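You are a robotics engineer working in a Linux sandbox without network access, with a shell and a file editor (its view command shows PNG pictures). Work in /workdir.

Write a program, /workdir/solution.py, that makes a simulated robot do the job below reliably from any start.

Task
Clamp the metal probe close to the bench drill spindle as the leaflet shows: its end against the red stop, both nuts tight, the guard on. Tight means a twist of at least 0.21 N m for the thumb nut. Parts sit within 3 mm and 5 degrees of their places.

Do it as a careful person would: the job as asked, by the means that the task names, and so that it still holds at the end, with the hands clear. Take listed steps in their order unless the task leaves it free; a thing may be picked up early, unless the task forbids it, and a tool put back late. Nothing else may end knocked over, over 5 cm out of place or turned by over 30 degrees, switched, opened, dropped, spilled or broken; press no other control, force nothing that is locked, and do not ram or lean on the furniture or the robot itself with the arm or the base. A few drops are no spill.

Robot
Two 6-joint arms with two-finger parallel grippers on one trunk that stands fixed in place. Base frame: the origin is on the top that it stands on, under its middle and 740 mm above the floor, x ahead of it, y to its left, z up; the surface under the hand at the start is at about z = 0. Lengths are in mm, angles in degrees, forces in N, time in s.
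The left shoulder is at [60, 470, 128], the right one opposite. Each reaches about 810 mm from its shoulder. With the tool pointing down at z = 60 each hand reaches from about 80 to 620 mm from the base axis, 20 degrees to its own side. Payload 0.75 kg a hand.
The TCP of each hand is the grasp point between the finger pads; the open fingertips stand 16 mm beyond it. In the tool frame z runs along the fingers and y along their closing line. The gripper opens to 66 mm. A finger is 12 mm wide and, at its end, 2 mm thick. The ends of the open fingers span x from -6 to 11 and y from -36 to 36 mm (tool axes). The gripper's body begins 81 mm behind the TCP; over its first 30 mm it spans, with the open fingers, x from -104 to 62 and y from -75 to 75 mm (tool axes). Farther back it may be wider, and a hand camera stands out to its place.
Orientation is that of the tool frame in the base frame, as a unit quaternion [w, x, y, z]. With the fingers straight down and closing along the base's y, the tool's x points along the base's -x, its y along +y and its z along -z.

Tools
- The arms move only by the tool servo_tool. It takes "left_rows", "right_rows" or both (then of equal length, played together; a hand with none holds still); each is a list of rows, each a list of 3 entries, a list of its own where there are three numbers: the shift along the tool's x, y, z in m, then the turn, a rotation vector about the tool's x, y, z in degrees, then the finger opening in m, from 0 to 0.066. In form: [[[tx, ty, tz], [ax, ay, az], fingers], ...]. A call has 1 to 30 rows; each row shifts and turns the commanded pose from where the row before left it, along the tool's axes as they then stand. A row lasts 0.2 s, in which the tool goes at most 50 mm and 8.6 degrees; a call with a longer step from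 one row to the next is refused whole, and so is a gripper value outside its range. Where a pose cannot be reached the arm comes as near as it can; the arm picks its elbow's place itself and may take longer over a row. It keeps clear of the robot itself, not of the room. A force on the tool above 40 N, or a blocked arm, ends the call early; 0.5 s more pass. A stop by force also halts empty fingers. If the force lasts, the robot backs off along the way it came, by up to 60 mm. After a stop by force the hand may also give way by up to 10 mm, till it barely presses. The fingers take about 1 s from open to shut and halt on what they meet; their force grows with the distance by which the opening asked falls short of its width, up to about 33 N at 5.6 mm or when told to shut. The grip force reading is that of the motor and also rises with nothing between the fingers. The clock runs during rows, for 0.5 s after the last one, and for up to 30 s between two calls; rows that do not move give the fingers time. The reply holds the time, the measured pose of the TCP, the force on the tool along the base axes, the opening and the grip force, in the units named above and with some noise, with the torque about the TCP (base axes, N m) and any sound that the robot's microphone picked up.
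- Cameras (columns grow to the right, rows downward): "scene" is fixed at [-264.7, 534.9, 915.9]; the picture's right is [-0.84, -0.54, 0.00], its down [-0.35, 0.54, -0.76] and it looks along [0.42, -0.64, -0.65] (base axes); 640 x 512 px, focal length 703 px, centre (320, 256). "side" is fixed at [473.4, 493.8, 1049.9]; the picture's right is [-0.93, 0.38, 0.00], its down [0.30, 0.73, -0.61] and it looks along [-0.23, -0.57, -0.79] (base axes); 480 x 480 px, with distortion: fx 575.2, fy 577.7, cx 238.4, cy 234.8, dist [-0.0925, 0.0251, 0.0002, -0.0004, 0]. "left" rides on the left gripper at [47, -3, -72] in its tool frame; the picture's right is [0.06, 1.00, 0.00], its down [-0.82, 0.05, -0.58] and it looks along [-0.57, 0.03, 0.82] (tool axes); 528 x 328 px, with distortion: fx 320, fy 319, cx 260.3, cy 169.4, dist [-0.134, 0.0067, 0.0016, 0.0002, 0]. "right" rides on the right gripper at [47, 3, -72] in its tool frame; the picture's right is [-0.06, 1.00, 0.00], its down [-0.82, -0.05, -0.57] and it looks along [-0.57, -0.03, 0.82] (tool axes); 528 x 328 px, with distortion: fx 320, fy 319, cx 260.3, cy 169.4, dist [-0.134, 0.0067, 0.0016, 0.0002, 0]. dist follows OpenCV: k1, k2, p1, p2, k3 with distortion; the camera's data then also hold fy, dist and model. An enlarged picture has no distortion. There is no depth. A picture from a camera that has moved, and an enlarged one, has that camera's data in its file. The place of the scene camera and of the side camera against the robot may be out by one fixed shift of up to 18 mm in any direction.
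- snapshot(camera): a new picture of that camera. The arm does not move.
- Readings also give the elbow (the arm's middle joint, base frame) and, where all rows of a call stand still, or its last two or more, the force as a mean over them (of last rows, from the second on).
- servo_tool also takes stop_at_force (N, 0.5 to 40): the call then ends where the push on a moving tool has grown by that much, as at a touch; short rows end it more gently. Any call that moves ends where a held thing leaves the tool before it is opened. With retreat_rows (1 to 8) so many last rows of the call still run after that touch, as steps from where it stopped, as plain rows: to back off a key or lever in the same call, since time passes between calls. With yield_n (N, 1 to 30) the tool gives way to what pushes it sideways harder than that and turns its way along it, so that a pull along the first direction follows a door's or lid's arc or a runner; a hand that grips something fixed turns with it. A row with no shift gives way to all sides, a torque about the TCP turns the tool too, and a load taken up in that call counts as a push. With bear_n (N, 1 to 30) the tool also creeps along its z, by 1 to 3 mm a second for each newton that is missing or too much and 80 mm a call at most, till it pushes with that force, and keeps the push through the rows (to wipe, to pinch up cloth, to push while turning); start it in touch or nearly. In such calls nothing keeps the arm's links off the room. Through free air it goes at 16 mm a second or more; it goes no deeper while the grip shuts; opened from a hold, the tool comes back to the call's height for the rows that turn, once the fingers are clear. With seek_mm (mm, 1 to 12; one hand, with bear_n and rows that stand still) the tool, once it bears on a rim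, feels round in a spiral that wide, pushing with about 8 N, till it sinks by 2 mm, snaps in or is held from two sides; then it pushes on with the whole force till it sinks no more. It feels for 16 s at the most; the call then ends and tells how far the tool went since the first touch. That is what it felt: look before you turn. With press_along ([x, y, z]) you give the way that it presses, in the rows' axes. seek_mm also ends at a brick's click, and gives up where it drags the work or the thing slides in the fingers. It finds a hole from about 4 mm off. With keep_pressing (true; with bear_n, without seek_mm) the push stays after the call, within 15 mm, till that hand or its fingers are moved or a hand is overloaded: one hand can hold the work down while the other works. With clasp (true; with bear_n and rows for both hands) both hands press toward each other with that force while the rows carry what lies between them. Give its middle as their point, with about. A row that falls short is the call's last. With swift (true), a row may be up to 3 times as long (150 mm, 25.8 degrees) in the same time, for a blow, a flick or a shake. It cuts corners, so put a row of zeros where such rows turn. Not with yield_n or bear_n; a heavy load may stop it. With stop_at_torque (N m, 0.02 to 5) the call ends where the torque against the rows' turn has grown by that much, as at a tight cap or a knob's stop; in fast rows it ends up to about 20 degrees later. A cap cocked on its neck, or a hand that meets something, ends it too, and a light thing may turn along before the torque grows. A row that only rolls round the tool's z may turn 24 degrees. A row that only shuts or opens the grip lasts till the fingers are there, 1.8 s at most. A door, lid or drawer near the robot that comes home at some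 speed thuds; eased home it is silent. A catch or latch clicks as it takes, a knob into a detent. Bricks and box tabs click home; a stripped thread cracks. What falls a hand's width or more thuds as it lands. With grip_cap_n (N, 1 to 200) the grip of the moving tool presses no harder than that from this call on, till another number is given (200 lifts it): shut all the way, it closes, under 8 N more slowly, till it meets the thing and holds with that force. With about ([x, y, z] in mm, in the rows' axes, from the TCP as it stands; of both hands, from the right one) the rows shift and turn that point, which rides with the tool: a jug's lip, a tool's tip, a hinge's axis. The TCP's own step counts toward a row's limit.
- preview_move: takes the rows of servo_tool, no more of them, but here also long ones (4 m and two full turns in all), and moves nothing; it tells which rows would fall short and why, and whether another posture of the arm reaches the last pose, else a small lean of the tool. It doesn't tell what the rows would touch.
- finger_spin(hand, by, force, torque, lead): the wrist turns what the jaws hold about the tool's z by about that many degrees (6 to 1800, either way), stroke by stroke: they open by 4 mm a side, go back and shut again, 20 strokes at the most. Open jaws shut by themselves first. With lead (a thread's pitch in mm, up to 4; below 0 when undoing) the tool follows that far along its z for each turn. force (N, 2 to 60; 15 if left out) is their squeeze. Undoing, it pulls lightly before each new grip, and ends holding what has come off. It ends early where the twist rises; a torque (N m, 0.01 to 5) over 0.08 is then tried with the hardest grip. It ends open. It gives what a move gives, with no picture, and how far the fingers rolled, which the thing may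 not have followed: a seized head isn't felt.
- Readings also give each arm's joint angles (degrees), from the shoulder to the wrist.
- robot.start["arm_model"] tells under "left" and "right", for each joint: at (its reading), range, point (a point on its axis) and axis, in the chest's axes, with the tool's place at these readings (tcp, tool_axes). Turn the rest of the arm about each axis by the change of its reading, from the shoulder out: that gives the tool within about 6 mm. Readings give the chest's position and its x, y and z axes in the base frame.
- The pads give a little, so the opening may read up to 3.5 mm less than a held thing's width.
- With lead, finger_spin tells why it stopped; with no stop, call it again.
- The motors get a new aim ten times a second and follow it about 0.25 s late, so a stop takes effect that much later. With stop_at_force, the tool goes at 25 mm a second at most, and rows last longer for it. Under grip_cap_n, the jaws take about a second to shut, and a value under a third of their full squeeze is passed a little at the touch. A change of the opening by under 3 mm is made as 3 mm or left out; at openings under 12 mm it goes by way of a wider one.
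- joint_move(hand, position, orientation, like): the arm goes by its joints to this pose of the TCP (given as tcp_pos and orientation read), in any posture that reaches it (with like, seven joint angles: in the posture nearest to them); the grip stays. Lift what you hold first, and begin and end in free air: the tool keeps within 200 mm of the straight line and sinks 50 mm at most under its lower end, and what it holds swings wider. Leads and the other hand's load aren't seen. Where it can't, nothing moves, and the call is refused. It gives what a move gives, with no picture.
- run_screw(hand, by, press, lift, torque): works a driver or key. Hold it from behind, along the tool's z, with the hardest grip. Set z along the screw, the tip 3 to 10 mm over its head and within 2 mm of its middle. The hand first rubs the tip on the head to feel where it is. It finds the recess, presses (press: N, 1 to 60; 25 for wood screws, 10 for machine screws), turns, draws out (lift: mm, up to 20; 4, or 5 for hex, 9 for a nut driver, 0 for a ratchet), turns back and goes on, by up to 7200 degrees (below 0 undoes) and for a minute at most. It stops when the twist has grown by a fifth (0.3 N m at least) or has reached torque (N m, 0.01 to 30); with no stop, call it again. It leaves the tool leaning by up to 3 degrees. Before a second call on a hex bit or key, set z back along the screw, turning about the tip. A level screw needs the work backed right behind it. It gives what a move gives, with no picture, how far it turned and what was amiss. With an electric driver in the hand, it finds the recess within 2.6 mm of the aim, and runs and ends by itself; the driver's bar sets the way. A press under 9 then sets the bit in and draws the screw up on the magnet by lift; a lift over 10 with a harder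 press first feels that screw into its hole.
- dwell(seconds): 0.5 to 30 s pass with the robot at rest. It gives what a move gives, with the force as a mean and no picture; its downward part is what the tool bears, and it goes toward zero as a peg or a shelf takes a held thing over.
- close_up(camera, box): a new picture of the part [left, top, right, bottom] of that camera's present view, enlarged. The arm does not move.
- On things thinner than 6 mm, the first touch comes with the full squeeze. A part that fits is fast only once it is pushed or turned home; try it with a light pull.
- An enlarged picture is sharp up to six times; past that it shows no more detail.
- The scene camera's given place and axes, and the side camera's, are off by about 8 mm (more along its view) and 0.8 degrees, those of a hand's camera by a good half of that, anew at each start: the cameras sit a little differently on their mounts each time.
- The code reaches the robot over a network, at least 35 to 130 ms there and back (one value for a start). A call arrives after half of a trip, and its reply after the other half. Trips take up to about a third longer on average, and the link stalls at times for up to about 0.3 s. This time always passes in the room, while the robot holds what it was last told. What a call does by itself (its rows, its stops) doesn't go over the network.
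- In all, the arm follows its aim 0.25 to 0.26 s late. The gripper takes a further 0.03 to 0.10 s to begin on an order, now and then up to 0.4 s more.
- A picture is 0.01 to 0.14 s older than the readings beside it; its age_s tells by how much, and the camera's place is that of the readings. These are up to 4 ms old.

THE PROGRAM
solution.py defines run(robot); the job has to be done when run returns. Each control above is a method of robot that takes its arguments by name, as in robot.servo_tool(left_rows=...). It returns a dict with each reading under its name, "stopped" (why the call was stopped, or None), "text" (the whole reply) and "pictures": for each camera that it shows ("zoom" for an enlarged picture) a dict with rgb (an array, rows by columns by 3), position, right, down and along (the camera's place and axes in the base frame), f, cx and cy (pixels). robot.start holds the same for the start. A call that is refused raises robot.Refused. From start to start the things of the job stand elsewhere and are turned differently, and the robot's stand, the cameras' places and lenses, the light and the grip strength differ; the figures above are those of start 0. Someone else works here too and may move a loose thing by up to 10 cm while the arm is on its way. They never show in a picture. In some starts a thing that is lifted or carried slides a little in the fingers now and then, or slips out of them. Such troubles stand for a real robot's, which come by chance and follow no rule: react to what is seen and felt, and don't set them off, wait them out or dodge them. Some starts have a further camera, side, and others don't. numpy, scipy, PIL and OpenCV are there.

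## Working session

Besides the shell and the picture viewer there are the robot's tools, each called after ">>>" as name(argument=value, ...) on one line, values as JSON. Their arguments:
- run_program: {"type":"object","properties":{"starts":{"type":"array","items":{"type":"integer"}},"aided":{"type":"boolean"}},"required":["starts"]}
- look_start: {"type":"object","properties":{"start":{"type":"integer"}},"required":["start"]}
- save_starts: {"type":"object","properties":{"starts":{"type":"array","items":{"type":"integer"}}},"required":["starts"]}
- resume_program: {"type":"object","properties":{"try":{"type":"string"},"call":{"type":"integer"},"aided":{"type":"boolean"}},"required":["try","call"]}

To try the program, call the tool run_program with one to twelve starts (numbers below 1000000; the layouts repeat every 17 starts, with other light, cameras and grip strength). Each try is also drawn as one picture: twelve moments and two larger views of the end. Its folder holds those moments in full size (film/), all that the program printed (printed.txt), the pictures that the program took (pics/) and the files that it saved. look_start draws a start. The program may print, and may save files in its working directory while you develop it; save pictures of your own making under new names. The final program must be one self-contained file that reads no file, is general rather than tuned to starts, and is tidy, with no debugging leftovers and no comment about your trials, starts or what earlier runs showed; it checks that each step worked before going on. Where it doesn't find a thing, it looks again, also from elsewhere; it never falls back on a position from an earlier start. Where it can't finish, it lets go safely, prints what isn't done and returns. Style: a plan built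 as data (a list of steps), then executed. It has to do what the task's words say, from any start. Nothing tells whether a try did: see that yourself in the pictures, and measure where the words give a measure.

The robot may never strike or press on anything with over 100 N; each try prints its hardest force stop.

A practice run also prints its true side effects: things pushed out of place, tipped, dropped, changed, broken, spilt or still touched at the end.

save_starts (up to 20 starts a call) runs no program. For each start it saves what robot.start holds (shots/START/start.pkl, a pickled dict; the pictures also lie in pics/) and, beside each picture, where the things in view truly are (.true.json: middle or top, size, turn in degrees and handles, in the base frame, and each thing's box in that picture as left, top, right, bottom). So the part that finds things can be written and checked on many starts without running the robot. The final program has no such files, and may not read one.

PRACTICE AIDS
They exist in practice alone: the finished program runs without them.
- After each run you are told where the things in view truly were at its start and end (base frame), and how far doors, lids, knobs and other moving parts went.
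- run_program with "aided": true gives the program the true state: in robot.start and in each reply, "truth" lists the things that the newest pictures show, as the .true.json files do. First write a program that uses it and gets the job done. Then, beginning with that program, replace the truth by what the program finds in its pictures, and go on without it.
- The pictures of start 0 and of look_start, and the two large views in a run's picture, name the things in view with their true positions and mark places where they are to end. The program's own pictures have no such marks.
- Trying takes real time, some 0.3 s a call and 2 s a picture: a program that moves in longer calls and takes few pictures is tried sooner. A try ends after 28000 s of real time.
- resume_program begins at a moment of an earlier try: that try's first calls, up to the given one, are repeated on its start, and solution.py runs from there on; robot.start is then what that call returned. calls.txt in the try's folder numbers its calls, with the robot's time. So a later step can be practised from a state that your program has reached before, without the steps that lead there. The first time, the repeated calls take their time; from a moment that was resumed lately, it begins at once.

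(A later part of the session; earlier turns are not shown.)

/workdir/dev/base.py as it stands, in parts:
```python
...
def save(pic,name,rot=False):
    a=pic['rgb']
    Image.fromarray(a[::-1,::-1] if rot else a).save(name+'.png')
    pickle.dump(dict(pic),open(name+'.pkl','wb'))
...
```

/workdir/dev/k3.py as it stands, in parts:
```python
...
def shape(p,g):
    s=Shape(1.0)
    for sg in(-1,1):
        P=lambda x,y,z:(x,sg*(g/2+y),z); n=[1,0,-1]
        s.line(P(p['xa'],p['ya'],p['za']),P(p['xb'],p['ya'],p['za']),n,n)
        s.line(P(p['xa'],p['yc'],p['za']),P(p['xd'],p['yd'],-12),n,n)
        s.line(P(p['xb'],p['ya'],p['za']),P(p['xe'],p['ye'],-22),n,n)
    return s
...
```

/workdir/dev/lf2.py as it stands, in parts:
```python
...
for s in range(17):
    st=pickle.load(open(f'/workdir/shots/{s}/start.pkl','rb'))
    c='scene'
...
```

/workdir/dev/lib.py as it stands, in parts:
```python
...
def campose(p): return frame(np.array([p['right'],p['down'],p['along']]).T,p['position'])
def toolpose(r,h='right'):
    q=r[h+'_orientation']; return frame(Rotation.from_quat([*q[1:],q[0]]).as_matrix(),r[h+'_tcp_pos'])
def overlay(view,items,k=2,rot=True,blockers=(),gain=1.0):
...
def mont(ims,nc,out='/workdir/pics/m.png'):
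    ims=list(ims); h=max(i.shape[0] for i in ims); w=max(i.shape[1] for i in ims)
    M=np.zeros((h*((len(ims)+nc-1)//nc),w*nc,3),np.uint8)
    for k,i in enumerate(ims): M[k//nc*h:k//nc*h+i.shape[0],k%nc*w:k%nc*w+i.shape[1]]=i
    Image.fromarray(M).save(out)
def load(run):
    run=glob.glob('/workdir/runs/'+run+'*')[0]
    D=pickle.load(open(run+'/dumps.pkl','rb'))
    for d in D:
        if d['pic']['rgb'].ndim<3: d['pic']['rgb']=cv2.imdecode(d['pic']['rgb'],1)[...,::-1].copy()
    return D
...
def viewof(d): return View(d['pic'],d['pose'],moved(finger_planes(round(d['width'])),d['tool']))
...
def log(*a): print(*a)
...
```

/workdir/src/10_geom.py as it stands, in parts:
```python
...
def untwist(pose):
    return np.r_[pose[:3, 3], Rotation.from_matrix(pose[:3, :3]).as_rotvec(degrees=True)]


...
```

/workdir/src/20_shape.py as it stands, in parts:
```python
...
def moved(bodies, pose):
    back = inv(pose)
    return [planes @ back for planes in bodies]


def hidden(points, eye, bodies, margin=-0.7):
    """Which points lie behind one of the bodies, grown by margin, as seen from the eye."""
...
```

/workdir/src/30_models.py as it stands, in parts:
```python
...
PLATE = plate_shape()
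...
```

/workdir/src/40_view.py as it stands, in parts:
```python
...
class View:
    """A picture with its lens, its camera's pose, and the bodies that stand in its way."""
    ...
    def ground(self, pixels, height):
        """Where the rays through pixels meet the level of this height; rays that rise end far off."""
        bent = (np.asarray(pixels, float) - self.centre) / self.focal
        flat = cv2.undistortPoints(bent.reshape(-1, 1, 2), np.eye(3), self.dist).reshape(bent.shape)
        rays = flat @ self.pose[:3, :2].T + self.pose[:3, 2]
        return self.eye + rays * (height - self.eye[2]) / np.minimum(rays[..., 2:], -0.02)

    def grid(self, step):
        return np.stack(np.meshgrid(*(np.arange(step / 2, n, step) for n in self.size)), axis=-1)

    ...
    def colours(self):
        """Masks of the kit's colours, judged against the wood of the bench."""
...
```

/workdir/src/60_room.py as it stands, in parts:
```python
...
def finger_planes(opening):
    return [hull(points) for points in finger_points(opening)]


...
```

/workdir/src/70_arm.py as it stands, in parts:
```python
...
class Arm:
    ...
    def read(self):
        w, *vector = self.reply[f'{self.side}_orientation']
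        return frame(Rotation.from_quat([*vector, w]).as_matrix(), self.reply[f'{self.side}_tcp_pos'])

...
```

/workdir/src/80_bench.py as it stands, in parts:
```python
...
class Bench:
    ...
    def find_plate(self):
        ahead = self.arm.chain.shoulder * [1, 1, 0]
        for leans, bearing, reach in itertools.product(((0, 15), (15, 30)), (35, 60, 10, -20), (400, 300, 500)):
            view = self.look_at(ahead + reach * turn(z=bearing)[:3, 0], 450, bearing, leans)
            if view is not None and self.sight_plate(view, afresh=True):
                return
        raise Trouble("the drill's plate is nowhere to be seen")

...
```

View /workdir/runs/016_start200/film.png

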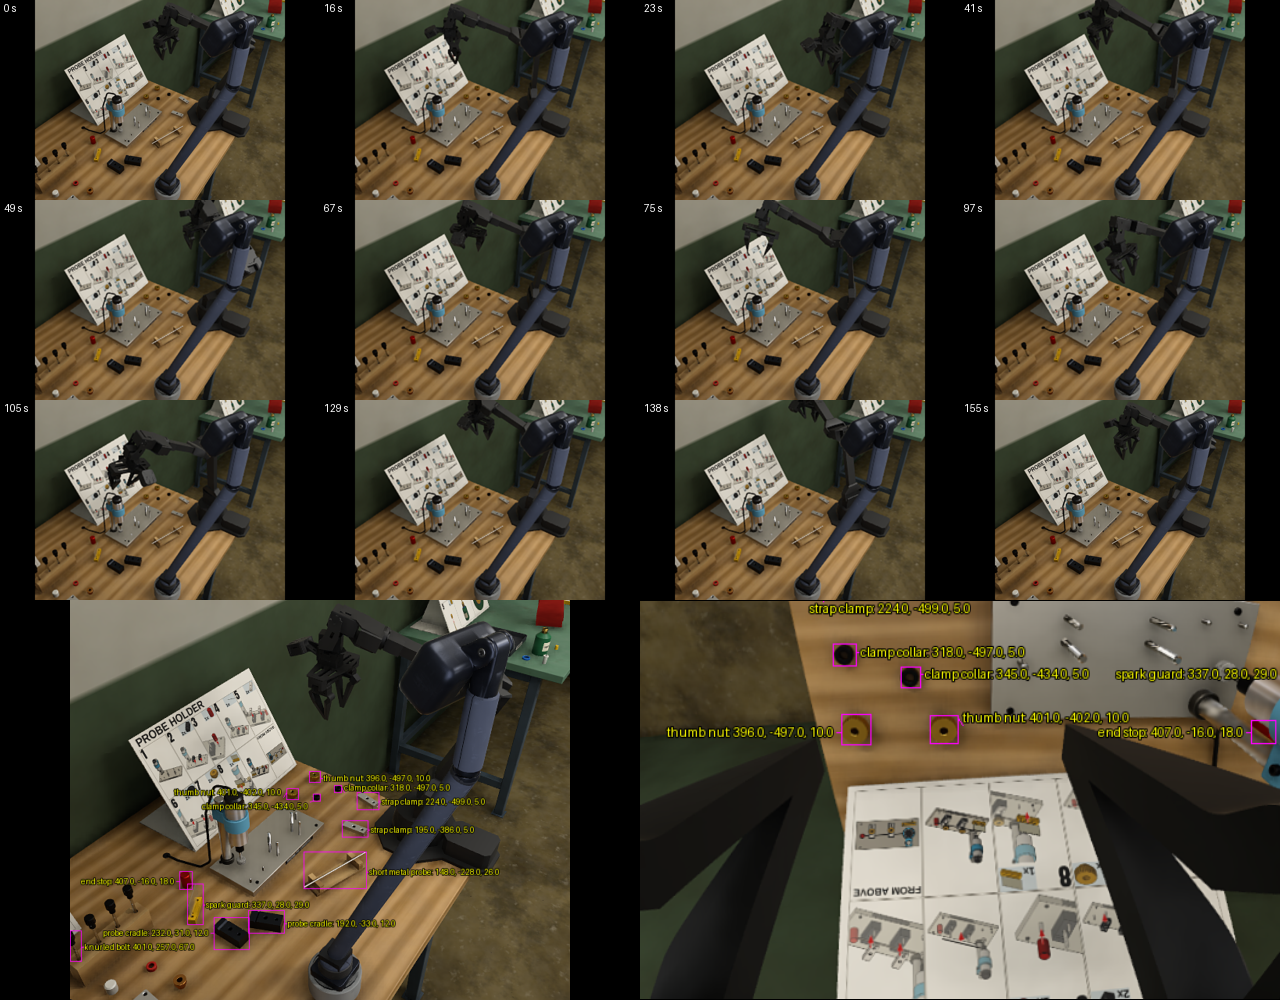

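```bash
cd /workdir; cat src/40_view.py; cat dev/lib.py; sed -n 60,131p src/50_kin.py
```

```text
# --------------------------------------------------------------------------- seeing


class View:
    """A picture with its lens, its camera's pose, and the bodies that stand in its way."""

    def __init__(self, picture, pose, blockers=()):
        self.picture = picture
        self.rgb = np.asarray(picture['rgb'], np.float32)
        self.smooth = cv2.GaussianBlur(self.rgb, (0, 0), 0.7)
        self.size = np.array(self.rgb.shape[1::-1])
        self.focal = np.array([picture['f'], picture.get('fy', picture['f'])], float)
        self.centre = np.array([picture['cx'], picture['cy']], float) - 0.5
        self.dist = np.array(picture.get('dist', np.zeros(5)), float)
        self.pose = pose
        self.blockers = list(blockers)

    @property
    def eye(self):
        return self.pose[:3, 3]

    def project(self, points):
        """The pixels of points; what lies far outside the picture stays outside."""
        local = (np.asarray(points, float) - self.eye) @ self.pose[:3, :3]
        depth = np.maximum(local[..., 2], 1e-3)
        x, y = local[..., 0] / depth, local[..., 1] / depth
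        r2 = np.minimum(x * x + y * y, 1.8)
        k1, k2, p1, p2, k3 = self.dist
        gain = 1 + r2 * (k1 + r2 * (k2 + r2 * k3))
        bent = np.stack([x * gain + 2 * p1 * x * y + p2 * (r2 + 2 * x * x),
                         y * gain + 2 * p2 * x * y + p1 * (r2 + 2 * y * y)], axis=-1)
        return np.clip(bent, -50, 50) * self.focal + self.centre

    def ground(self, pixels, height):
        """Where the rays through pixels meet the level of this height; rays that rise end far off."""
        bent = (np.asarray(pixels, float) - self.centre) / self.focal
        flat = cv2.undistortPoints(bent.reshape(-1, 1, 2), np.eye(3), self.dist).reshape(bent.shape)
        rays = flat @ self.pose[:3, :2].T + self.pose[:3, 2]
        return self.eye + rays * (height - self.eye[2]) / np.minimum(rays[..., 2:], -0.02)

    def grid(self, step):
        return np.stack(np.meshgrid(*(np.arange(step / 2, n, step) for n in self.size)), axis=-1)

    def colours(self):
        """Masks of the kit's colours, judged against the wood of the bench."""
        r, g, b = np.log(self.smooth + 4).transpose(2, 0, 1)
        warm, red, bright = r - b, r - g, (r + g + b) / 3
        wood = (warm > 0.5) & (warm < 1.3) & (red > 0.17) & (red < 0.5) & (r > 4.2)
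        usual = [np.median(v[wood]) for v in (warm, red, bright)] if wood.mean() > 0.01 else (0.8, 0.27, 4.6)
        warm, red, bright = warm - usual[0], red - usual[1], bright - usual[2]
        return {'black': (bright < -0.85) & (warm < 0.2), 'grey': (warm < -0.4 * usual[0]) & (bright > -0.6),
                'red': red > 0.65, 'yellow': (warm > 0.55) & (red < 0.65)}

    def coolness(self):
        """The view with warm colours dark and all greys bright: so bare metal shows on wood, however it shines."""
        r, _, b = np.log(self.rgb + 4).transpose(2, 0, 1)
        grey = np.clip(130 * (1.3 - r + b), 0, 255)
        return View({**self.picture, 'rgb': np.dstack([grey] * 3)}, self.pose, self.blockers)

    def crisp(self):
        """The mask of sharp edges, by which a grey thing shows on the grey plate."""
        grey = np.log(self.smooth.mean(axis=2) + 20)
        fine, coarse = (ndimage.gaussian_gradient_magnitude(grey, sigma) for sigma in (0.9, 3.0))
        return fine - coarse > 0.012

    def inside(self, pixels, margin=2.0):
        return np.all((pixels > margin) & (pixels < self.size - 1 - margin), axis=-1)

    def shows(self, points, blockers=()):
        points = np.asarray(points, float)
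        return self.inside(self.project(points)) & ~hidden(points, self.eye, [*self.blockers, *blockers], 0.0)

    def sample(self, pixels):
        pixels = np.asarray(pixels, np.float32)
        grid = pixels.reshape(len(pixels), -1, 2)
        colours = cv2.remap(self.smooth, grid, None, cv2.INTER_CUBIC, borderMode=cv2.BORDER_REPLICATE)
        return colours.reshape(*pixels.shape[:-1], 3)


class Edges:
    """The edges that a view shows near those of a shape at a supposed pose."""

    STEP = 0.5
    CHOICES = 4

    def __init__(self, view, shape, pose, reach, blockers=()):
        self.view = view
        points, along, weight = shape.outline(carry(inv(pose), view.eye))
        keep = view.shows(carry(pose, points), blockers)
        self.points, along, self.weight = points[keep], along[keep], weight[keep]
        if not keep.any():
            return
        placed = carry(pose, self.points)
        self.pixels = view.project(placed)
        self.scale = view.focal[0] / np.linalg.norm(placed - view.eye, axis=1)
        run = view.project(carry(pose, self.points + 0.05 * along)) - self.pixels
        self.weight = self.weight * np.clip(np.linalg.norm(run, axis=1) / (0.03 * self.scale), 0, 1)
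        run = unit(run)
        self.normal = run[:, ::-1] * [1, -1]
        span = float(np.clip(reach * np.median(self.scale), 3.0, 70.0))
        offsets = np.arange(-span - 1, span + 1.01, self.STEP)
        rays = self.pixels[:, None] + offsets[None, :, None] * self.normal[:, None]
        profile = sum(view.sample(rays + k * run[:, None]) for k in (-1.5, 0, 1.5)) / 3
        slope = np.linalg.norm(ndimage.gaussian_filter1d(profile, 1.2, axis=1, order=1), axis=2) / self.STEP
        level = ndimage.gaussian_filter1d(profile.mean(axis=2), 8, axis=1)
        contrast = slope / (level + 40) * view.inside(rays, 0.5)
        middle = slope[:, 1:-1]
        peaks = np.where((middle > slope[:, :-2]) & (middle >= slope[:, 2:]), contrast[:, 1:-1], 0.0)
        near = np.exp(-0.5 * (offsets[1:-1] / span) ** 2)
        best = np.argsort(-peaks * near, axis=1)[:, :self.CHOICES]
        rows = np.arange(len(best))[:, None]
        left, top, right = (slope[rows, best + k] for k in range(3))
        fine = 0.5 * (left - right) / np.minimum(left - 2 * top + right, -1e-6)
        self.offsets = offsets[best + 1] + self.STEP * np.clip(fine, -1, 1)
        strength = np.maximum(peaks[rows, best] - 0.008, 0.0)
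        self.strength = strength / (strength + 0.04)

    def position(self, pose):
        """How far across its edge each point has gone at this pose, in pixels."""
        return np.einsum('ij,ij->i', self.view.project(carry(pose, self.points)) - self.pixels, self.normal)

    def match(self, pose, blur):
        """Each point's miss, in pixels, and the trust in it, with so many mm allowed."""
        miss = self.offsets - self.position(pose)[:, None]
        width = np.maximum(blur * self.scale, 0.7)[:, None]
        trust = self.strength * np.exp(-0.5 * (miss / width) ** 2)
        rows, best = np.arange(len(miss)), trust.argmax(axis=1)
        return miss[rows, best], trust[rows, best] * self.weight


class Fit:
    """A fitted pose, how well the edges bear it out (0 to 1), and what they tell of it."""

    def __init__(self, pose, score=0.0, support=0.0, information=np.zeros((6, 6))):
        self.pose, self.score, self.support, self.information = pose, score, support, information


def fit_shape(shape, views, guess, doubt, reach=4.0, blockers=(), start=None):
    """Fit a shape to the edges in the views. Doubt is that of the guess, along and about its axes."""
    doubt = np.asarray(doubt, float)
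    prior = np.diag(doubt ** -2.0) if doubt.ndim == 1 else np.linalg.inv(doubt)
    nudges = [twist(0.01 * v) for v in np.eye(6)]
    pose = guess if start is None else start
    reaches = [reach / 2 ** k for k in range(8) if k == 0 or reach / 2 ** k > 0.35]
    for span in [reach, *reaches]:
        found = [Edges(view, shape, pose, 2 * span, blockers) for view in views]
        found = [edges for edges in found if len(edges.points)]
        if not found:
            return Fit(pose)
        slopes = [np.stack([edges.position(pose @ n) / 0.01 for n in nudges], axis=1) for edges in found]
        for blur in (span, 0.8 * span, 0.6 * span, 0.5 * span):
            information, pull = np.zeros((6, 6)), np.zeros(6)
            for edges, slope in zip(found, slopes):
                miss, trust = edges.match(pose, blur)
                trust = trust / (1.0 + (edges.scale * max(0.25, blur)) ** 2)
                information += slope.T @ (slope * trust[:, None])
                pull += slope.T @ (miss * trust)
            pose = pose @ twist(np.linalg.solve(information + prior, pull - prior @ untwist(inv(guess) @ pose)))
    support = sum(edges.match(pose, 0.3)[1].sum() for edges in found)
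    return Fit(pose, support / max(sum(edges.weight.sum() for edges in found), 1e-9), support, information)


from scipy.optimize import least_squares
import glob,os,sys,pickle,json
_here='/workdir/dev'
for _f in sorted(glob.glob(_here+'/../src/[0-9]*.py')): exec(compile(open(_f).read(),_f,'exec'))
from PIL import Image
np.set_printoptions(precision=2, suppress=True, linewidth=200)
def campose(p): return frame(np.array([p['right'],p['down'],p['along']]).T,p['position'])
def toolpose(r,h='right'):
    q=r[h+'_orientation']; return frame(Rotation.from_quat([*q[1:],q[0]]).as_matrix(),r[h+'_tcp_pos'])
def overlay(view,items,k=2,rot=True,blockers=(),gain=1.0):
    im=cv2.resize(np.clip(255*(view.rgb/255)**(1/gain),0,255).astype(np.uint8),None,fx=k,fy=k,interpolation=cv2.INTER_CUBIC)
    for shape,pose in items:
        e=Edges(view,shape,pose,1.0,blockers)
        if not len(e.points): continue
        m,t=e.match(pose,0.3)
        for p,tt,w in zip(e.pixels,t,e.weight):
            c=(0,255,0) if tt>0.3*w else (255,0,255)
            cv2.circle(im,tuple(int(round(x*16)) for x in ((p+.5)*k-.5)),12,c,-1,cv2.LINE_AA,4)
    return im[::-1,::-1] if rot else im
def mont(ims,nc,out='/workdir/pics/m.png'):
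    ims=list(ims); h=max(i.shape[0] for i in ims); w=max(i.shape[1] for i in ims)
    M=np.zeros((h*((len(ims)+nc-1)//nc),w*nc,3),np.uint8)
    for k,i in enumerate(ims): M[k//nc*h:k//nc*h+i.shape[0],k%nc*w:k%nc*w+i.shape[1]]=i
    Image.fromarray(M).save(out)
def load(run):
    run=glob.glob('/workdir/runs/'+run+'*')[0]
    D=pickle.load(open(run+'/dumps.pkl','rb'))
    for d in D:
        if d['pic']['rgb'].ndim<3: d['pic']['rgb']=cv2.imdecode(d['pic']['rgb'],1)[...,::-1].copy()
    return D
KIND={k.name:k for k in KINDS}
def viewof(d): return View(d['pic'],d['pose'],moved(finger_planes(round(d['width'])),d['tool']))
class FakeRobot:
    def __init__(s,start): s.start=start
def bench_of(run,key):
    s=pickle.load(open(glob.glob('/workdir/runs/'+run+'*')[0]+'/states.pkl','rb'))[key]
    b=Bench(FakeRobot(s['start'])); arm,room=b.arm,b.room
    for k,v in s['arm'].items(): setattr(arm,k,v)
    arm.reply=s['reply']; arm.calibration.values,arm.calibration.sights,room.floor=s['values'],s['sights'],s['floor']
    room.fixed={k:Solid(*v) for k,v in s['fixed'].items()}
    if 'drill' not in room.fixed:
        pp=room.fixed['plate'].pose; room.fixed.update(plate=Solid.of(SLAB,pp,6),drill=Solid.of(ON_SLAB,pp,6))
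    for k,pose,merit,mounted,held in s['parts']:
        p=Part(KINDS[k],pose,merit); p.mounted=mounted; room.parts.append(p)
    return b
def log(*a): print(*a)
def dump(*a): pass
SOLIDS = {'plate': lambda p: Solid.of([cylinder(*b) for b in DRILL + PINS] + [corners((*-PLATE_HALF, -PLATE_HEIGHT), (*PLATE_HALF, 0))], p, 6)}
def bench_at(run, d, base=None):
    """a bench with the room as in dump d"""
    b = base or bench_of(run, 0)
    for k, p in d['fixed'].items(): b.room.fixed[k].pose = p
    b.room.fixed['drill'].pose = b.plate
    b.room.parts = []
    for n, p, m, h in d['parts']:
        q = Part(KIND[n], p, 1.0); q.mounted = m; b.room.parts.append(q)
    return b
        for joint, mass, place in self.MASSES:
            centre = carry(links[joint], place)
            for k in range(1, joint + 1):
                axis, arm = links[k][:3, :3] @ self.AXES[k], centre - links[k][:3, 3]
                out[k] += mass * self.GRAVITY * (axis[1] * arm[0] - axis[0] * arm[1])
        return out


class Calibration:
    """Where the hand and its camera truly are at given readings, learnt from views of the plate.

    The unknowns are each joint's offset and its flex under weight, the camera's seat, and the plate's place.
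    """

    DOUBT = np.array([0.01, 0.6, 0.6, 3, 3, 3, 0.01, 0.05, 0.12, 0.5, 0.5, 0.5,
                      4, 4, 8, 0.4, 0.4, 0.4, 300, 300, 90])
    FLOOR = np.diag(np.array([0.2, 0.2, 0.3, 0.08, 0.08, 0.05]) ** 2)

    def __init__(self, chain, mount):
        self.chain, self.given_mount = chain, mount
        self.values = np.zeros(len(self.DOUBT))
        self.sights = []

    def unpack(self, values=None):
        values = self.values if values is None else values
        return (values[:6], values[6:12], self.given_mount @ twist(values[12:18]),
                shift(*values[18:20], PLATE_HEIGHT) @ turn(z=values[20]))

    @property
    def mount(self):
        return self.unpack()[2]

    @property
    def plate(self):
        return self.unpack()[3]

    def error(self, q):
        """By how much the true joint angles exceed those read."""
        return self.values[:6] + self.values[6:12] * self.chain.torques(q)

    def true(self, q):
        return self.chain.links(q + self.error(q))[-1]

    def readings(self, pose):
        """The joint readings at which the tool truly has this pose."""
        q = self.chain.joints(pose)
        return q - self.error(q - self.values[:6])

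    def add(self, q, camera, fit):
        """Take in a fit of the plate at the readings q, or without readings a fit of the fingers."""
        spread = np.linalg.inv(fit.information + 1e-4 * np.eye(6)) + self.FLOOR
        weight = np.linalg.inv(np.linalg.cholesky(spread))
        torques = None if q is None else self.chain.torques(q)
        self.sights.append((q, torques, inv(fit.pose) @ camera, weight))

    def misses(self, values):
        offsets, flex, mount, plate = self.unpack(values)
        out = []
        for q, torques, seen, weight in self.sights:
            thing = np.eye(4) if q is None else inv(self.chain.links(q + offsets + flex * torques)[-1]) @ plate
            out.append(weight @ untwist(seen @ inv(mount) @ thing))
        return np.array(out)

    def solve(self, rounds=1):
        for _ in range(rounds):
            misses = self.misses(self.values)
            trust = 1 / np.sqrt(1 + (misses ** 2).sum(axis=1, keepdims=True) / 20)
            slope = np.stack([((self.misses(self.values + step) - misses) * trust).ravel() / 0.01
                              for step in 0.01 * np.eye(len(self.values))], axis=1)
            prior = np.diag(self.DOUBT ** -2.0)
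            self.values -= np.linalg.solve(slope.T @ slope + prior,
                                           slope.T @ (misses * trust).ravel() + prior @ self.values)
```

```bash
cd /workdir; cat > dev/p1.py <<'EOF'
exec(open('/workdir/dev/lib.py').read())
D=load('016_start200')
ims=[]
for i in range(4,len(D)):
    v=viewof(D[i]); f=find_plate(v)
    print(i, untwist(f.pose), round(f.score,2), round(f.support), 'grey', v.colours['grey'].mean().round(2))
    if i in (4,5,7,8,16,17):
        ims.append(overlay(v,[(PLATE,f.pose)],k=1.3)); 
mont(ims,2)
EOF
python3 dev/p1.py; cat src/30_models.py | sed -n 1,60p
```

```text
4 [ 429.68 -497.15   20.3     3.56    5.27   91.21] 0.28 83 grey 0.65
5 [ 400.68 -498.92    0.66   -4.54   -1.32  -92.  ] 0.32 111 grey 0.64
6 [ 316.33 -140.44   23.96   -0.59   -1.72   11.45] 0.22 84 grey 0.64
7 [  94.99 -121.36   18.14    0.82  -11.4  -121.  ] 0.18 92 grey 0.6
8 [ 302.73 -167.56   48.2    -7.22    4.19   18.31] 0.24 138 grey 0.65
9 [75.94 44.49 16.07  0.93 -2.92 46.68] 0.18 57 grey 0.58
10 [ 419.2  -493.12    2.89   -1.51   -2.78  -90.98] 0.34 136 grey 0.56
11 [ 486.91 -418.25   18.94   -3.55   -4.48    0.48] 0.25 146 grey 0.54
12 [ 490.34 -414.8    20.87    2.42    4.17   -1.98] 0.21 117 grey 0.6
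13 [ 422.96 -488.41   10.7     0.68  -11.67   88.78] 0.38 115 grey 0.31
14 [ 344.37 -487.39    3.78   -0.12   -2.09  -91.37] 0.33 118 grey 0.39
15 [ 502.87 -415.22  -10.93    2.89   -2.42   -0.02] 0.21 85 grey 0.23
16 [ 327.67 -467.13   43.2     6.35    2.06 -178.33] 0.29 179 grey 0.66
17 [141.3  -77.76  31.9   -4.76  -2.1   -7.69] 0.21 87 grey 0.63
18 [145.09 -51.33  25.69  -3.07  -0.72 172.91] 0.16 47 grey 0.65
19 [ 266.11 -355.16   41.16    4.72    4.04  -17.99] 0.16 65 grey 0.61
20 [142.71  17.48  26.59  -5.08   1.75 154.16] 0.15 64 grey 0.62
21 [  87.77 -143.33   10.57    3.94   -0.61 -161.8 ] 0.19 94 grey 0.64
22 [ 493.61 -459.01   23.19    3.63    0.47 -176.77] 0.27 138 grey 0.6
23 [ 421.32 -493.55  -20.29    0.8     5.67   87.69] 0.35 163 grey 0.58
24 [ 338.73 -285.09   40.29    0.84   -6.12   -2.68] 0.42 137 grey 0.6
25 [ 436.82 -501.02   34.37   -0.55   -3.18   86.95] 0.31 143 grey 0.41
26 [ 417.31 -498.34   24.1    -2.53   -1.01  -91.86] 0.28 138 grey 0.38
27 [ 488.7  -408.36    1.92   -1.14    1.81   -1.22] 0.26 123 grey 0.46
# --------------------------------------------------------------------------- the kit and the hand
# The plate's frame lies in the middle of its top, with y toward the drill and x toward the column.
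# A part's frame lies on its underside, in the axis of the hole that finds its pin first.

PLATE_HALF = np.array([65.0, 138.0])
PLATE_HEIGHT = 16.0
STUD_X, STUD_YS, STUD_HEIGHT = -16.0, (18.0, -68.0), 62.0
THREAD_HEIGHT, PITCH = 52.0, 1.25  # above its thread a stud is plain
GUIDE_X, GUIDE_HEIGHT = -39.0, 44.0
PROBE_X, PROBE_HEIGHT, PROBE_HALF, PROBE_RADIUS = 3.0, 23.2, 90.0, 1.75
STOP_Y, STOP_RADIUS, STOP_PIN_HEIGHT = -109.4, 11.0, 22.0
GUARD_X, GUARD_Y, GUARD_PIN_HEIGHT = -41.0, 96.0, 12.0
SPINDLE, COLUMN = (3.0, 96.0), (47.0, 96.0)
SCREWS = ((54.0, -118.0), (-54.0, -118.0), (-54.0, 111.0))

TALLEST = 270.0  # nothing on the bench reaches higher

# Upright cylinders as (x, y, radius, foot, top).
DRILL = [(*SPINDLE, 10, 19, 29), (*SPINDLE, 9, 29, 88), (*SPINDLE, 23.5, 88, 215), (*SPINDLE, 28.5, 125, 163),
         (*COLUMN, 16, 0, 12), (*COLUMN, 11.5, 0, 200), (*COLUMN, 24, 125, 163), (25, 96, 24, 125, 163),
         (20, 96, 22, 215, 238), (62, 100, 22, 170, 238)]
PINS = ([(STUD_X, y, 3.8, 0, STUD_HEIGHT) for y in STUD_YS] + [(GUIDE_X, y, 3.0, 0, GUIDE_HEIGHT) for y in STUD_YS]
        + [(PROBE_X, STOP_Y, 4.0, 0, STOP_PIN_HEIGHT)]
        + [(GUARD_X, GUARD_Y + y, 2.5, 0, GUARD_PIN_HEIGHT) for y in (-22, 22)])


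def cylinder(x, y, radius, foot, top):
    return np.vstack([[x, y, z] + radius * ring(12) for z in (foot, top)])


def plate_shape():
    shape = Shape(1.2)
    for axis, side in itertools.product((0, 1), (-1, 1)):
        out, along = side * np.eye(3)[axis], np.eye(3)[1 - axis] * PLATE_HALF[1 - axis]
        middle = out * (PLATE_HALF[axis] - 0.2)
        shape.line(middle - along - 0.4 * out, middle + along - 0.4 * out, EZ, EZ + out, False, 1.5, 3.0)
        shape.line(middle - along - 0.4 * EZ, middle + along - 0.4 * EZ, out, EZ + out, True, 1.0, 3.0)
    shape.body(corners((*-PLATE_HALF, -PLATE_HEIGHT), (*PLATE_HALF, 0)))
    for x, y, radius, _, top in PINS:
        cone = 2.3 if top == STUD_HEIGHT else 1.2
        shape.lathe((x, y), [(radius, 0), (radius, top - cone), (radius - 1.15, top)], (1, 2), 0.25)
    for screw in SCREWS:
        shape.lathe(screw, [(3.85, 0), (3.85, 2.5), (3.35, 3)], weight=2.0)
    shape.lathe(COLUMN, [(15.9, 0), (15.9, 11), (15, 12)], weight=0.5)
    shape.lathe(SPINDLE, [(10, 19.2), (10, 28.3)], weight=0.5)
    for body in DRILL[1:4] + DRILL[5:8]:
        shape.body(cylinder(*body))
    return shape


def cradle_shape():
    shape = Shape(1.5).prism([(-35, 0), (33, 0), (33, 24), (22.5, 24), (19, 20.5), (15.5, 24), (-35, 24)], 14)
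    for z, up in ((24, 1), (0, -1)):
        shape.hole((0, 0, z), 4.25, up=up).hole((-23, 0, z), 3.35, up=up)
    for low, high in ((-35, 15.5), (22.5, 33)):
        shape.body(corners((low, -14, 0), (high, 14, 24)))
    return shape.body(corners((-35, -14, 0), (33, 14, 20.5)))


def strap_shape():
```

View /workdir/pics/m.png

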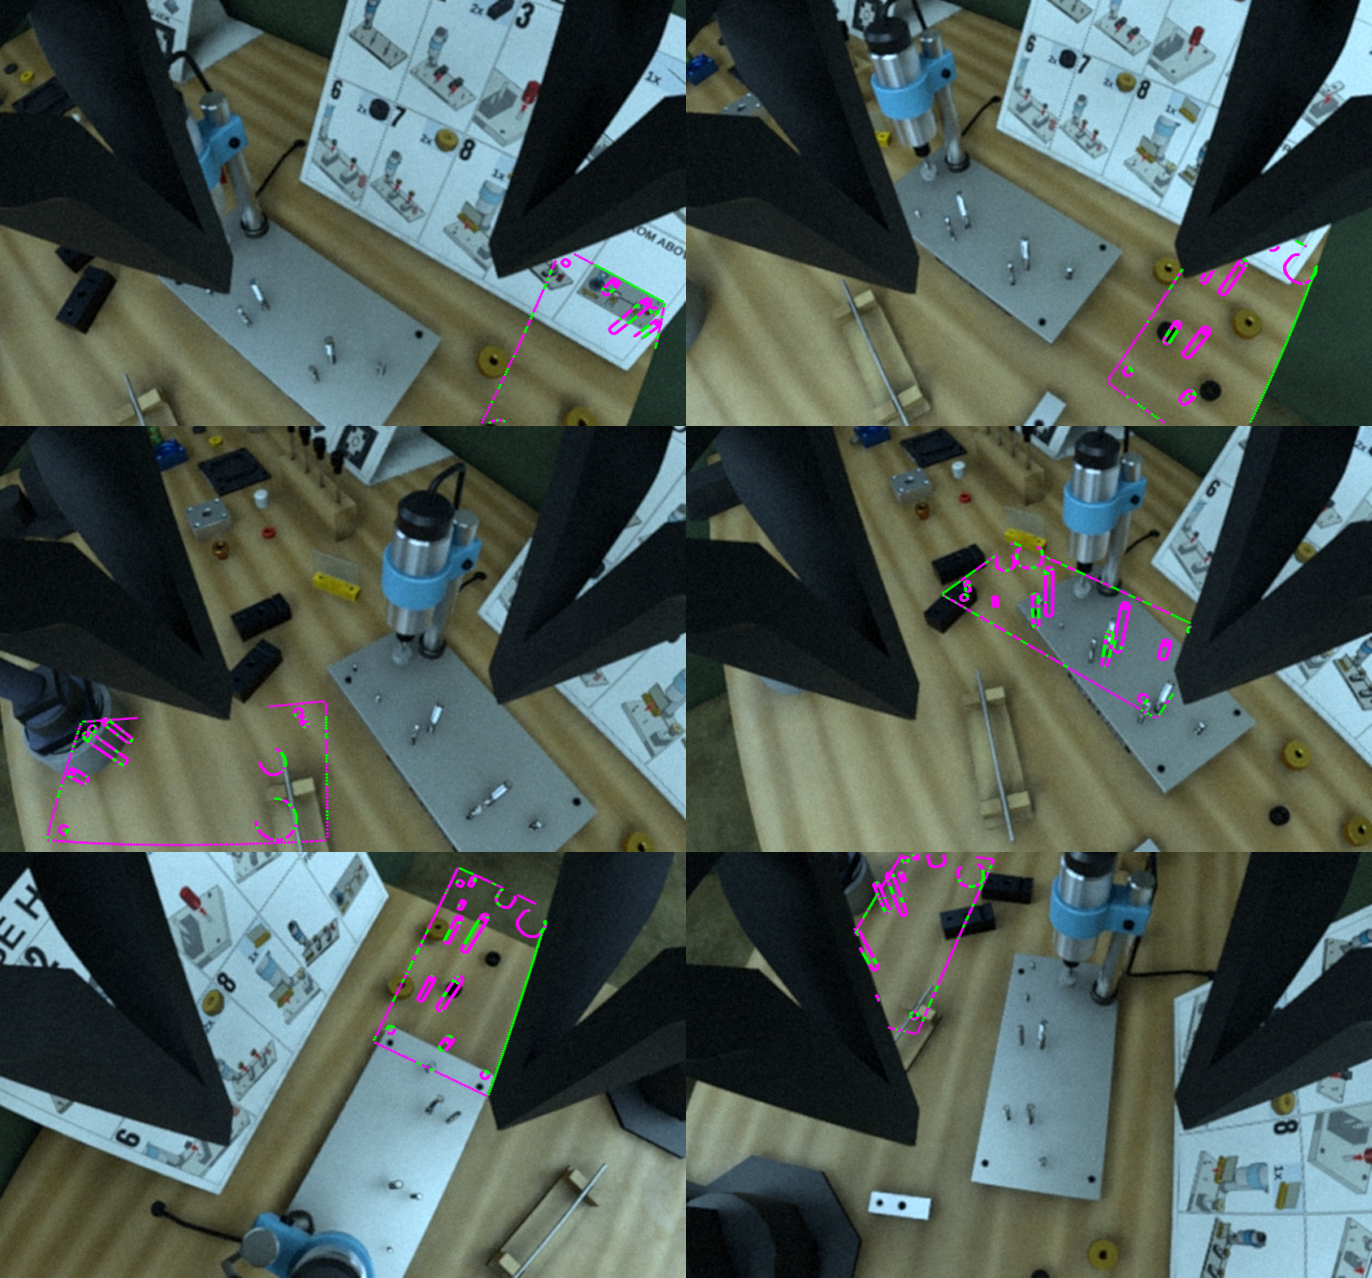

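>>> save_starts(starts=[200,301,302,303,304,305,306,307,308,309,310,311,312,313,314,315,316,317,318,319])

```text
shots/200: start.pkl, pics/000_scene.true.json, pics/000_right.true.json, pics/000_left.true.json, pics/000_side.true.json
shots/301: start.pkl, pics/000_scene.true.json, pics/000_right.true.json, pics/000_left.true.json, pics/000_side.true.json
shots/302: start.pkl, pics/000_scene.true.json, pics/000_right.true.json, pics/000_left.true.json, pics/000_side.true.json
shots/303: start.pkl, pics/000_scene.true.json, pics/000_right.true.json, pics/000_left.true.json, pics/000_side.true.json
shots/304: start.pkl, pics/000_scene.true.json, pics/000_right.true.json, pics/000_left.true.json, pics/000_side.true.json
shots/305: start.pkl, pics/000_scene.true.json, pics/000_right.true.json, pics/000_left.true.json, pics/000_side.true.json
shots/306: start.pkl, pics/000_scene.true.json, pics/000_right.true.json, pics/000_left.true.json, pics/000_side.true.json
shots/307: start.pkl, pics/000_scene.true.json, pics/000_right.true.json, pics/000_left.true.json, pics/000_side.true.json
shots/308: start.pkl, pics/000_scene.true.json, pics/000_right.true.json, pics/000_left.true.json, pics/000_side.true.json
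shots/309: start.pkl, pics/000_scene.true.json, pics/000_right.true.json, pics/000_left.true.json, pics/000_side.true.json
shots/310: start.pkl, pics/000_scene.true.json, pics/000_right.true.json, pics/000_left.true.json, pics/000_side.true.json
shots/311: start.pkl, pics/000_scene.true.json, pics/000_right.true.json, pics/000_left.true.json, pics/000_side.true.json
shots/312: start.pkl, pics/000_scene.true.json, pics/000_right.true.json, pics/000_left.true.json, pics/000_side.true.json
shots/313: start.pkl, pics/000_scene.true.json, pics/000_right.true.json, pics/000_left.true.json, pics/000_side.true.json
shots/314: start.pkl, pics/000_scene.true.json, pics/000_right.true.json, pics/000_left.true.json, pics/000_side.true.json
shots/315: start.pkl, pics/000_scene.true.json, pics/000_right.true.json, pics/000_left.true.json, pics/000_side.true.json
shots/316: start.pkl, pics/000_scene.true.json, pics/000_right.true.json, pics/000_left.true.json, pics/000_side.true.json
shots/317: start.pkl, pics/000_scene.true.json, pics/000_right.true.json, pics/000_left.true.json, pics/000_side.true.json
shots/318: start.pkl, pics/000_scene.true.json, pics/000_right.true.json, pics/000_left.true.json, pics/000_side.true.json
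shots/319: start.pkl, pics/000_scene.true.json, pics/000_right.true.json, pics/000_left.true.json, pics/000_side.true.json
```

>>> save_starts(starts=[320,321,322,323,324,325,326,327,328,329,330,331,332,333,334,335,336,337,338,339])

```text
shots/320: start.pkl, pics/000_scene.true.json, pics/000_right.true.json, pics/000_left.true.json, pics/000_side.true.json
shots/321: start.pkl, pics/000_scene.true.json, pics/000_right.true.json, pics/000_left.true.json, pics/000_side.true.json
shots/322: start.pkl, pics/000_scene.true.json, pics/000_right.true.json, pics/000_left.true.json, pics/000_side.true.json
shots/323: start.pkl, pics/000_scene.true.json, pics/000_right.true.json, pics/000_left.true.json, pics/000_side.true.json
shots/324: start.pkl, pics/000_scene.true.json, pics/000_right.true.json, pics/000_left.true.json, pics/000_side.true.json
shots/325: start.pkl, pics/000_scene.true.json, pics/000_right.true.json, pics/000_left.true.json, pics/000_side.true.json
shots/326: start.pkl, pics/000_scene.true.json, pics/000_right.true.json, pics/000_left.true.json, pics/000_side.true.json
shots/327: start.pkl, pics/000_scene.true.json, pics/000_right.true.json, pics/000_left.true.json, pics/000_side.true.json
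shots/328: start.pkl, pics/000_scene.true.json, pics/000_right.true.json, pics/000_left.true.json, pics/000_side.true.json
shots/329: start.pkl, pics/000_scene.true.json, pics/000_right.true.json, pics/000_left.true.json, pics/000_side.true.json
shots/330: start.pkl, pics/000_scene.true.json, pics/000_right.true.json, pics/000_left.true.json, pics/000_side.true.json
shots/331: start.pkl, pics/000_scene.true.json, pics/000_right.true.json, pics/000_left.true.json, pics/000_side.true.json
shots/332: start.pkl, pics/000_scene.true.json, pics/000_right.true.json, pics/000_left.true.json, pics/000_side.true.json
shots/333: start.pkl, pics/000_scene.true.json, pics/000_right.true.json, pics/000_left.true.json, pics/000_side.true.json
shots/334: start.pkl, pics/000_scene.true.json, pics/000_right.true.json, pics/000_left.true.json, pics/000_side.true.json
shots/335: start.pkl, pics/000_scene.true.json, pics/000_right.true.json, pics/000_left.true.json, pics/000_side.true.json
shots/336: start.pkl, pics/000_scene.true.json, pics/000_right.true.json, pics/000_left.true.json, pics/000_side.true.json
shots/337: start.pkl, pics/000_scene.true.json, pics/000_right.true.json, pics/000_left.true.json, pics/000_side.true.json
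shots/338: start.pkl, pics/000_scene.true.json, pics/000_right.true.json, pics/000_left.true.json, pics/000_side.true.json
shots/339: start.pkl, pics/000_scene.true.json, pics/000_right.true.json, pics/000_left.true.json, pics/000_side.true.json
```

>>> save_starts(starts=[340,341,342,343,344,345,346,347,348,349,350,351,352,353,354,355,356,357,358,359])

```text
shots/340: start.pkl, pics/000_scene.true.json, pics/000_right.true.json, pics/000_left.true.json, pics/000_side.true.json
shots/341: start.pkl, pics/000_scene.true.json, pics/000_right.true.json, pics/000_left.true.json, pics/000_side.true.json
shots/342: start.pkl, pics/000_scene.true.json, pics/000_right.true.json, pics/000_left.true.json, pics/000_side.true.json
shots/343: start.pkl, pics/000_scene.true.json, pics/000_right.true.json, pics/000_left.true.json, pics/000_side.true.json
shots/344: start.pkl, pics/000_scene.true.json, pics/000_right.true.json, pics/000_left.true.json, pics/000_side.true.json
shots/345: start.pkl, pics/000_scene.true.json, pics/000_right.true.json, pics/000_left.true.json, pics/000_side.true.json
shots/346: start.pkl, pics/000_scene.true.json, pics/000_right.true.json, pics/000_left.true.json, pics/000_side.true.json
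shots/347: start.pkl, pics/000_scene.true.json, pics/000_right.true.json, pics/000_left.true.json, pics/000_side.true.json
shots/348: start.pkl, pics/000_scene.true.json, pics/000_right.true.json, pics/000_left.true.json, pics/000_side.true.json
shots/349: start.pkl, pics/000_scene.true.json, pics/000_right.true.json, pics/000_left.true.json, pics/000_side.true.json
shots/350: start.pkl, pics/000_scene.true.json, pics/000_right.true.json, pics/000_left.true.json, pics/000_side.true.json
shots/351: start.pkl, pics/000_scene.true.json, pics/000_right.true.json, pics/000_left.true.json, pics/000_side.true.json
shots/352: start.pkl, pics/000_scene.true.json, pics/000_right.true.json, pics/000_left.true.json, pics/000_side.true.json
shots/353: start.pkl, pics/000_scene.true.json, pics/000_right.true.json, pics/000_left.true.json, pics/000_side.true.json
shots/354: start.pkl, pics/000_scene.true.json, pics/000_right.true.json, pics/000_left.true.json, pics/000_side.true.json
shots/355: start.pkl, pics/000_scene.true.json, pics/000_right.true.json, pics/000_left.true.json, pics/000_side.true.json
shots/356: start.pkl, pics/000_scene.true.json, pics/000_right.true.json, pics/000_left.true.json, pics/000_side.true.json
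shots/357: start.pkl, pics/000_scene.true.json, pics/000_right.true.json, pics/000_left.true.json, pics/000_side.true.json
shots/358: start.pkl, pics/000_scene.true.json, pics/000_right.true.json, pics/000_left.true.json, pics/000_side.true.json
shots/359: start.pkl, pics/000_scene.true.json, pics/000_right.true.json, pics/000_left.true.json, pics/000_side.true.json
```

>>> save_starts(starts=[360,361,362,363,364,365,366,367,368,369,370,371,372,373,374,375,376,377,378,379])

```text
shots/360: start.pkl, pics/000_scene.true.json, pics/000_right.true.json, pics/000_left.true.json, pics/000_side.true.json
shots/361: start.pkl, pics/000_scene.true.json, pics/000_right.true.json, pics/000_left.true.json, pics/000_side.true.json
shots/362: start.pkl, pics/000_scene.true.json, pics/000_right.true.json, pics/000_left.true.json, pics/000_side.true.json
shots/363: start.pkl, pics/000_scene.true.json, pics/000_right.true.json, pics/000_left.true.json, pics/000_side.true.json
shots/364: start.pkl, pics/000_scene.true.json, pics/000_right.true.json, pics/000_left.true.json, pics/000_side.true.json
shots/365: start.pkl, pics/000_scene.true.json, pics/000_right.true.json, pics/000_left.true.json, pics/000_side.true.json
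shots/366: start.pkl, pics/000_scene.true.json, pics/000_right.true.json, pics/000_left.true.json, pics/000_side.true.json
shots/367: start.pkl, pics/000_scene.true.json, pics/000_right.true.json, pics/000_left.true.json, pics/000_side.true.json
shots/368: start.pkl, pics/000_scene.true.json, pics/000_right.true.json, pics/000_left.true.json, pics/000_side.true.json
shots/369: start.pkl, pics/000_scene.true.json, pics/000_right.true.json, pics/000_left.true.json, pics/000_side.true.json
shots/370: start.pkl, pics/000_scene.true.json, pics/000_right.true.json, pics/000_left.true.json, pics/000_side.true.json
shots/371: start.pkl, pics/000_scene.true.json, pics/000_right.true.json, pics/000_left.true.json, pics/000_side.true.json
shots/372: start.pkl, pics/000_scene.true.json, pics/000_right.true.json, pics/000_left.true.json, pics/000_side.true.json
shots/373: start.pkl, pics/000_scene.true.json, pics/000_right.true.json, pics/000_left.true.json, pics/000_side.true.json
shots/374: start.pkl, pics/000_scene.true.json, pics/000_right.true.json, pics/000_left.true.json, pics/000_side.true.json
shots/375: start.pkl, pics/000_scene.true.json, pics/000_right.true.json, pics/000_left.true.json, pics/000_side.true.json
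shots/376: start.pkl, pics/000_scene.true.json, pics/000_right.true.json, pics/000_left.true.json, pics/000_side.true.json
shots/377: start.pkl, pics/000_scene.true.json, pics/000_right.true.json, pics/000_left.true.json, pics/000_side.true.json
shots/378: start.pkl, pics/000_scene.true.json, pics/000_right.true.json, pics/000_left.true.json, pics/000_side.true.json
shots/379: start.pkl, pics/000_scene.true.json, pics/000_right.true.json, pics/000_left.true.json, pics/000_side.true.json
```

```bash
cd /workdir; cat > dev/c1.py <<'EOF'
exec(open('/workdir/dev/lib.py').read())
rows=[]; ims={}
for s in sorted(int(os.path.basename(p)) for p in glob.glob('/workdir/shots/*')):
    st=pickle.load(open(f'/workdir/shots/{s}/start.pkl','rb')); p=st['pictures']['right']
    tool=toolpose(st); v=View(p,campose(p),moved(finger_planes(66),tool))
    g=v.ground(v.grid(4),0.0); free=~hidden(g.reshape(-1,3),v.eye,v.blockers,6.0).reshape(g.shape[:2])
    L=np.log(v.smooth+4)[2::4,2::4]
    wood=free&(g[...,0]>250)&(g[...,0]<420)&(g[...,1]<-390)&(g[...,1]>-520)
    g2=v.ground(v.grid(4),16.0)
    plate=free&(np.abs(g2[...,0]-330)<45)&(np.abs(g2[...,1]+260)<65)
    def st3(m):
        r,gg,b=L[m].T; return np.median(r-b),np.median(r-gg),np.median((r+gg+b)/3),np.median(r)
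    hp=v.rgb.mean(2)-cv2.GaussianBlur(v.rgb.mean(2),(0,0),2)
    rows.append((s,*st3(wood),*(st3(plate) if plate.sum()>20 else (np.nan,)*4),wood.sum(),plate.sum(),np.std(hp[2::4,2::4][plate]) if plate.sum()>20 else np.nan, 1.48*np.median(np.abs(hp[2::4,2::4][wood]))))
    ims[s]=np.asarray(p['rgb'])[::-1,::-1]
R=np.array(rows); np.save('/tmp/R.npy',R)
for k,n in enumerate('s wwarm wred wbright wr pwarm pred pbright pr nw np sd noise'.split()): print(n,np.nanpercentile(R[:,k],[0,2,10,50,90,98,100]))
print('wood-plate',[np.nanpercentile(R[:,1+k]-R[:,5+k],[0,10,50,90,100]) for k in range(3)])
pick=[]
for k in (1,2,3,12):
    o=np.argsort(R[:,k]); pick+=list(o[:2])+list(o[-1:])
    print(k,R[o[:4]][:,[0,1,2,3,12]].tolist(), R[o[-3:]][:,[0,1,2,3,12]].round(2).tolist()) if 0 else None
for i in pick: print(R[i,[0,1,2,3,4,5,6,7,12]])
mont([cv2.putText(cv2.resize(ims[int(R[i,0])],None,fx=.8,fy=.8),str(int(R[i,0])),(5,20),0,.7,(255,255,0),2) for i in pick],3)
EOF
python3 dev/c1.py
```

```text
s [  0.     1.92   9.6  331.   369.4  377.08 379.  ]
wwarm [0.31 0.6  0.66 0.76 0.87 0.91 0.94]
wred [-0.01  0.18  0.22  0.27  0.32  0.34  0.38]
wbright [4.4  4.41 4.46 4.6  4.8  4.85 4.87]
wr [4.69 4.77 4.8  4.95 5.11 5.16 5.22]
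pwarm [-0.3   0.02  0.07  0.14  0.24  0.27  0.31]
pred [-0.25 -0.03 -0.    0.05  0.09  0.11  0.15]
pbright [4.63 4.65 4.69 4.84 5.02 5.1  5.12]
pr [4.61 4.71 4.77 4.91 5.06 5.16 5.18]
nw [374.   399.04 469.6  625.   752.2  817.48 839.  ]
np [ 87.   108.92 197.6  423.   520.8  555.16 558.  ]
sd [ 0.79  1.11  2.44  5.33  8.62 12.08 13.09]
noise [1.1  1.16 1.29 1.72 2.52 2.97 3.28]
wood-plate [array([0.55, 0.58, 0.61, 0.64, 0.66]), array([0.2 , 0.21, 0.22, 0.24, 0.24]), array([-0.37, -0.32, -0.23, -0.14, -0.07])]
[200.     0.31  -0.01   4.58   4.69  -0.3   -0.25   4.79   2.66]
[ 6.    0.53  0.14  4.6   4.83 -0.07 -0.08  4.83  1.74]
[372.     0.94   0.31   4.41   4.84   0.3    0.08   4.67   1.22]
[200.     0.31  -0.01   4.58   4.69  -0.3   -0.25   4.79   2.66]
[ 6.    0.53  0.14  4.6   4.83 -0.07 -0.08  4.83  1.74]
[370.     0.94   0.38   4.59   5.04   0.31   0.15   4.82   2.3 ]
[302.     0.88   0.32   4.4    4.81   0.24   0.09   4.66   1.94]
[376.     0.79   0.3    4.4    4.77   0.15   0.06   4.71   1.72]
[13.    0.64  0.21  4.87  5.16  0.04 -0.02  5.12  1.54]
[345.     0.9    0.31   4.58   4.99   0.23   0.07   4.79   1.1 ]
[309.     0.68   0.22   4.51   4.81   0.1    0.01   4.64   1.11]
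[336.     0.91   0.34   4.64   5.07   0.27   0.11   4.85   3.28]
```

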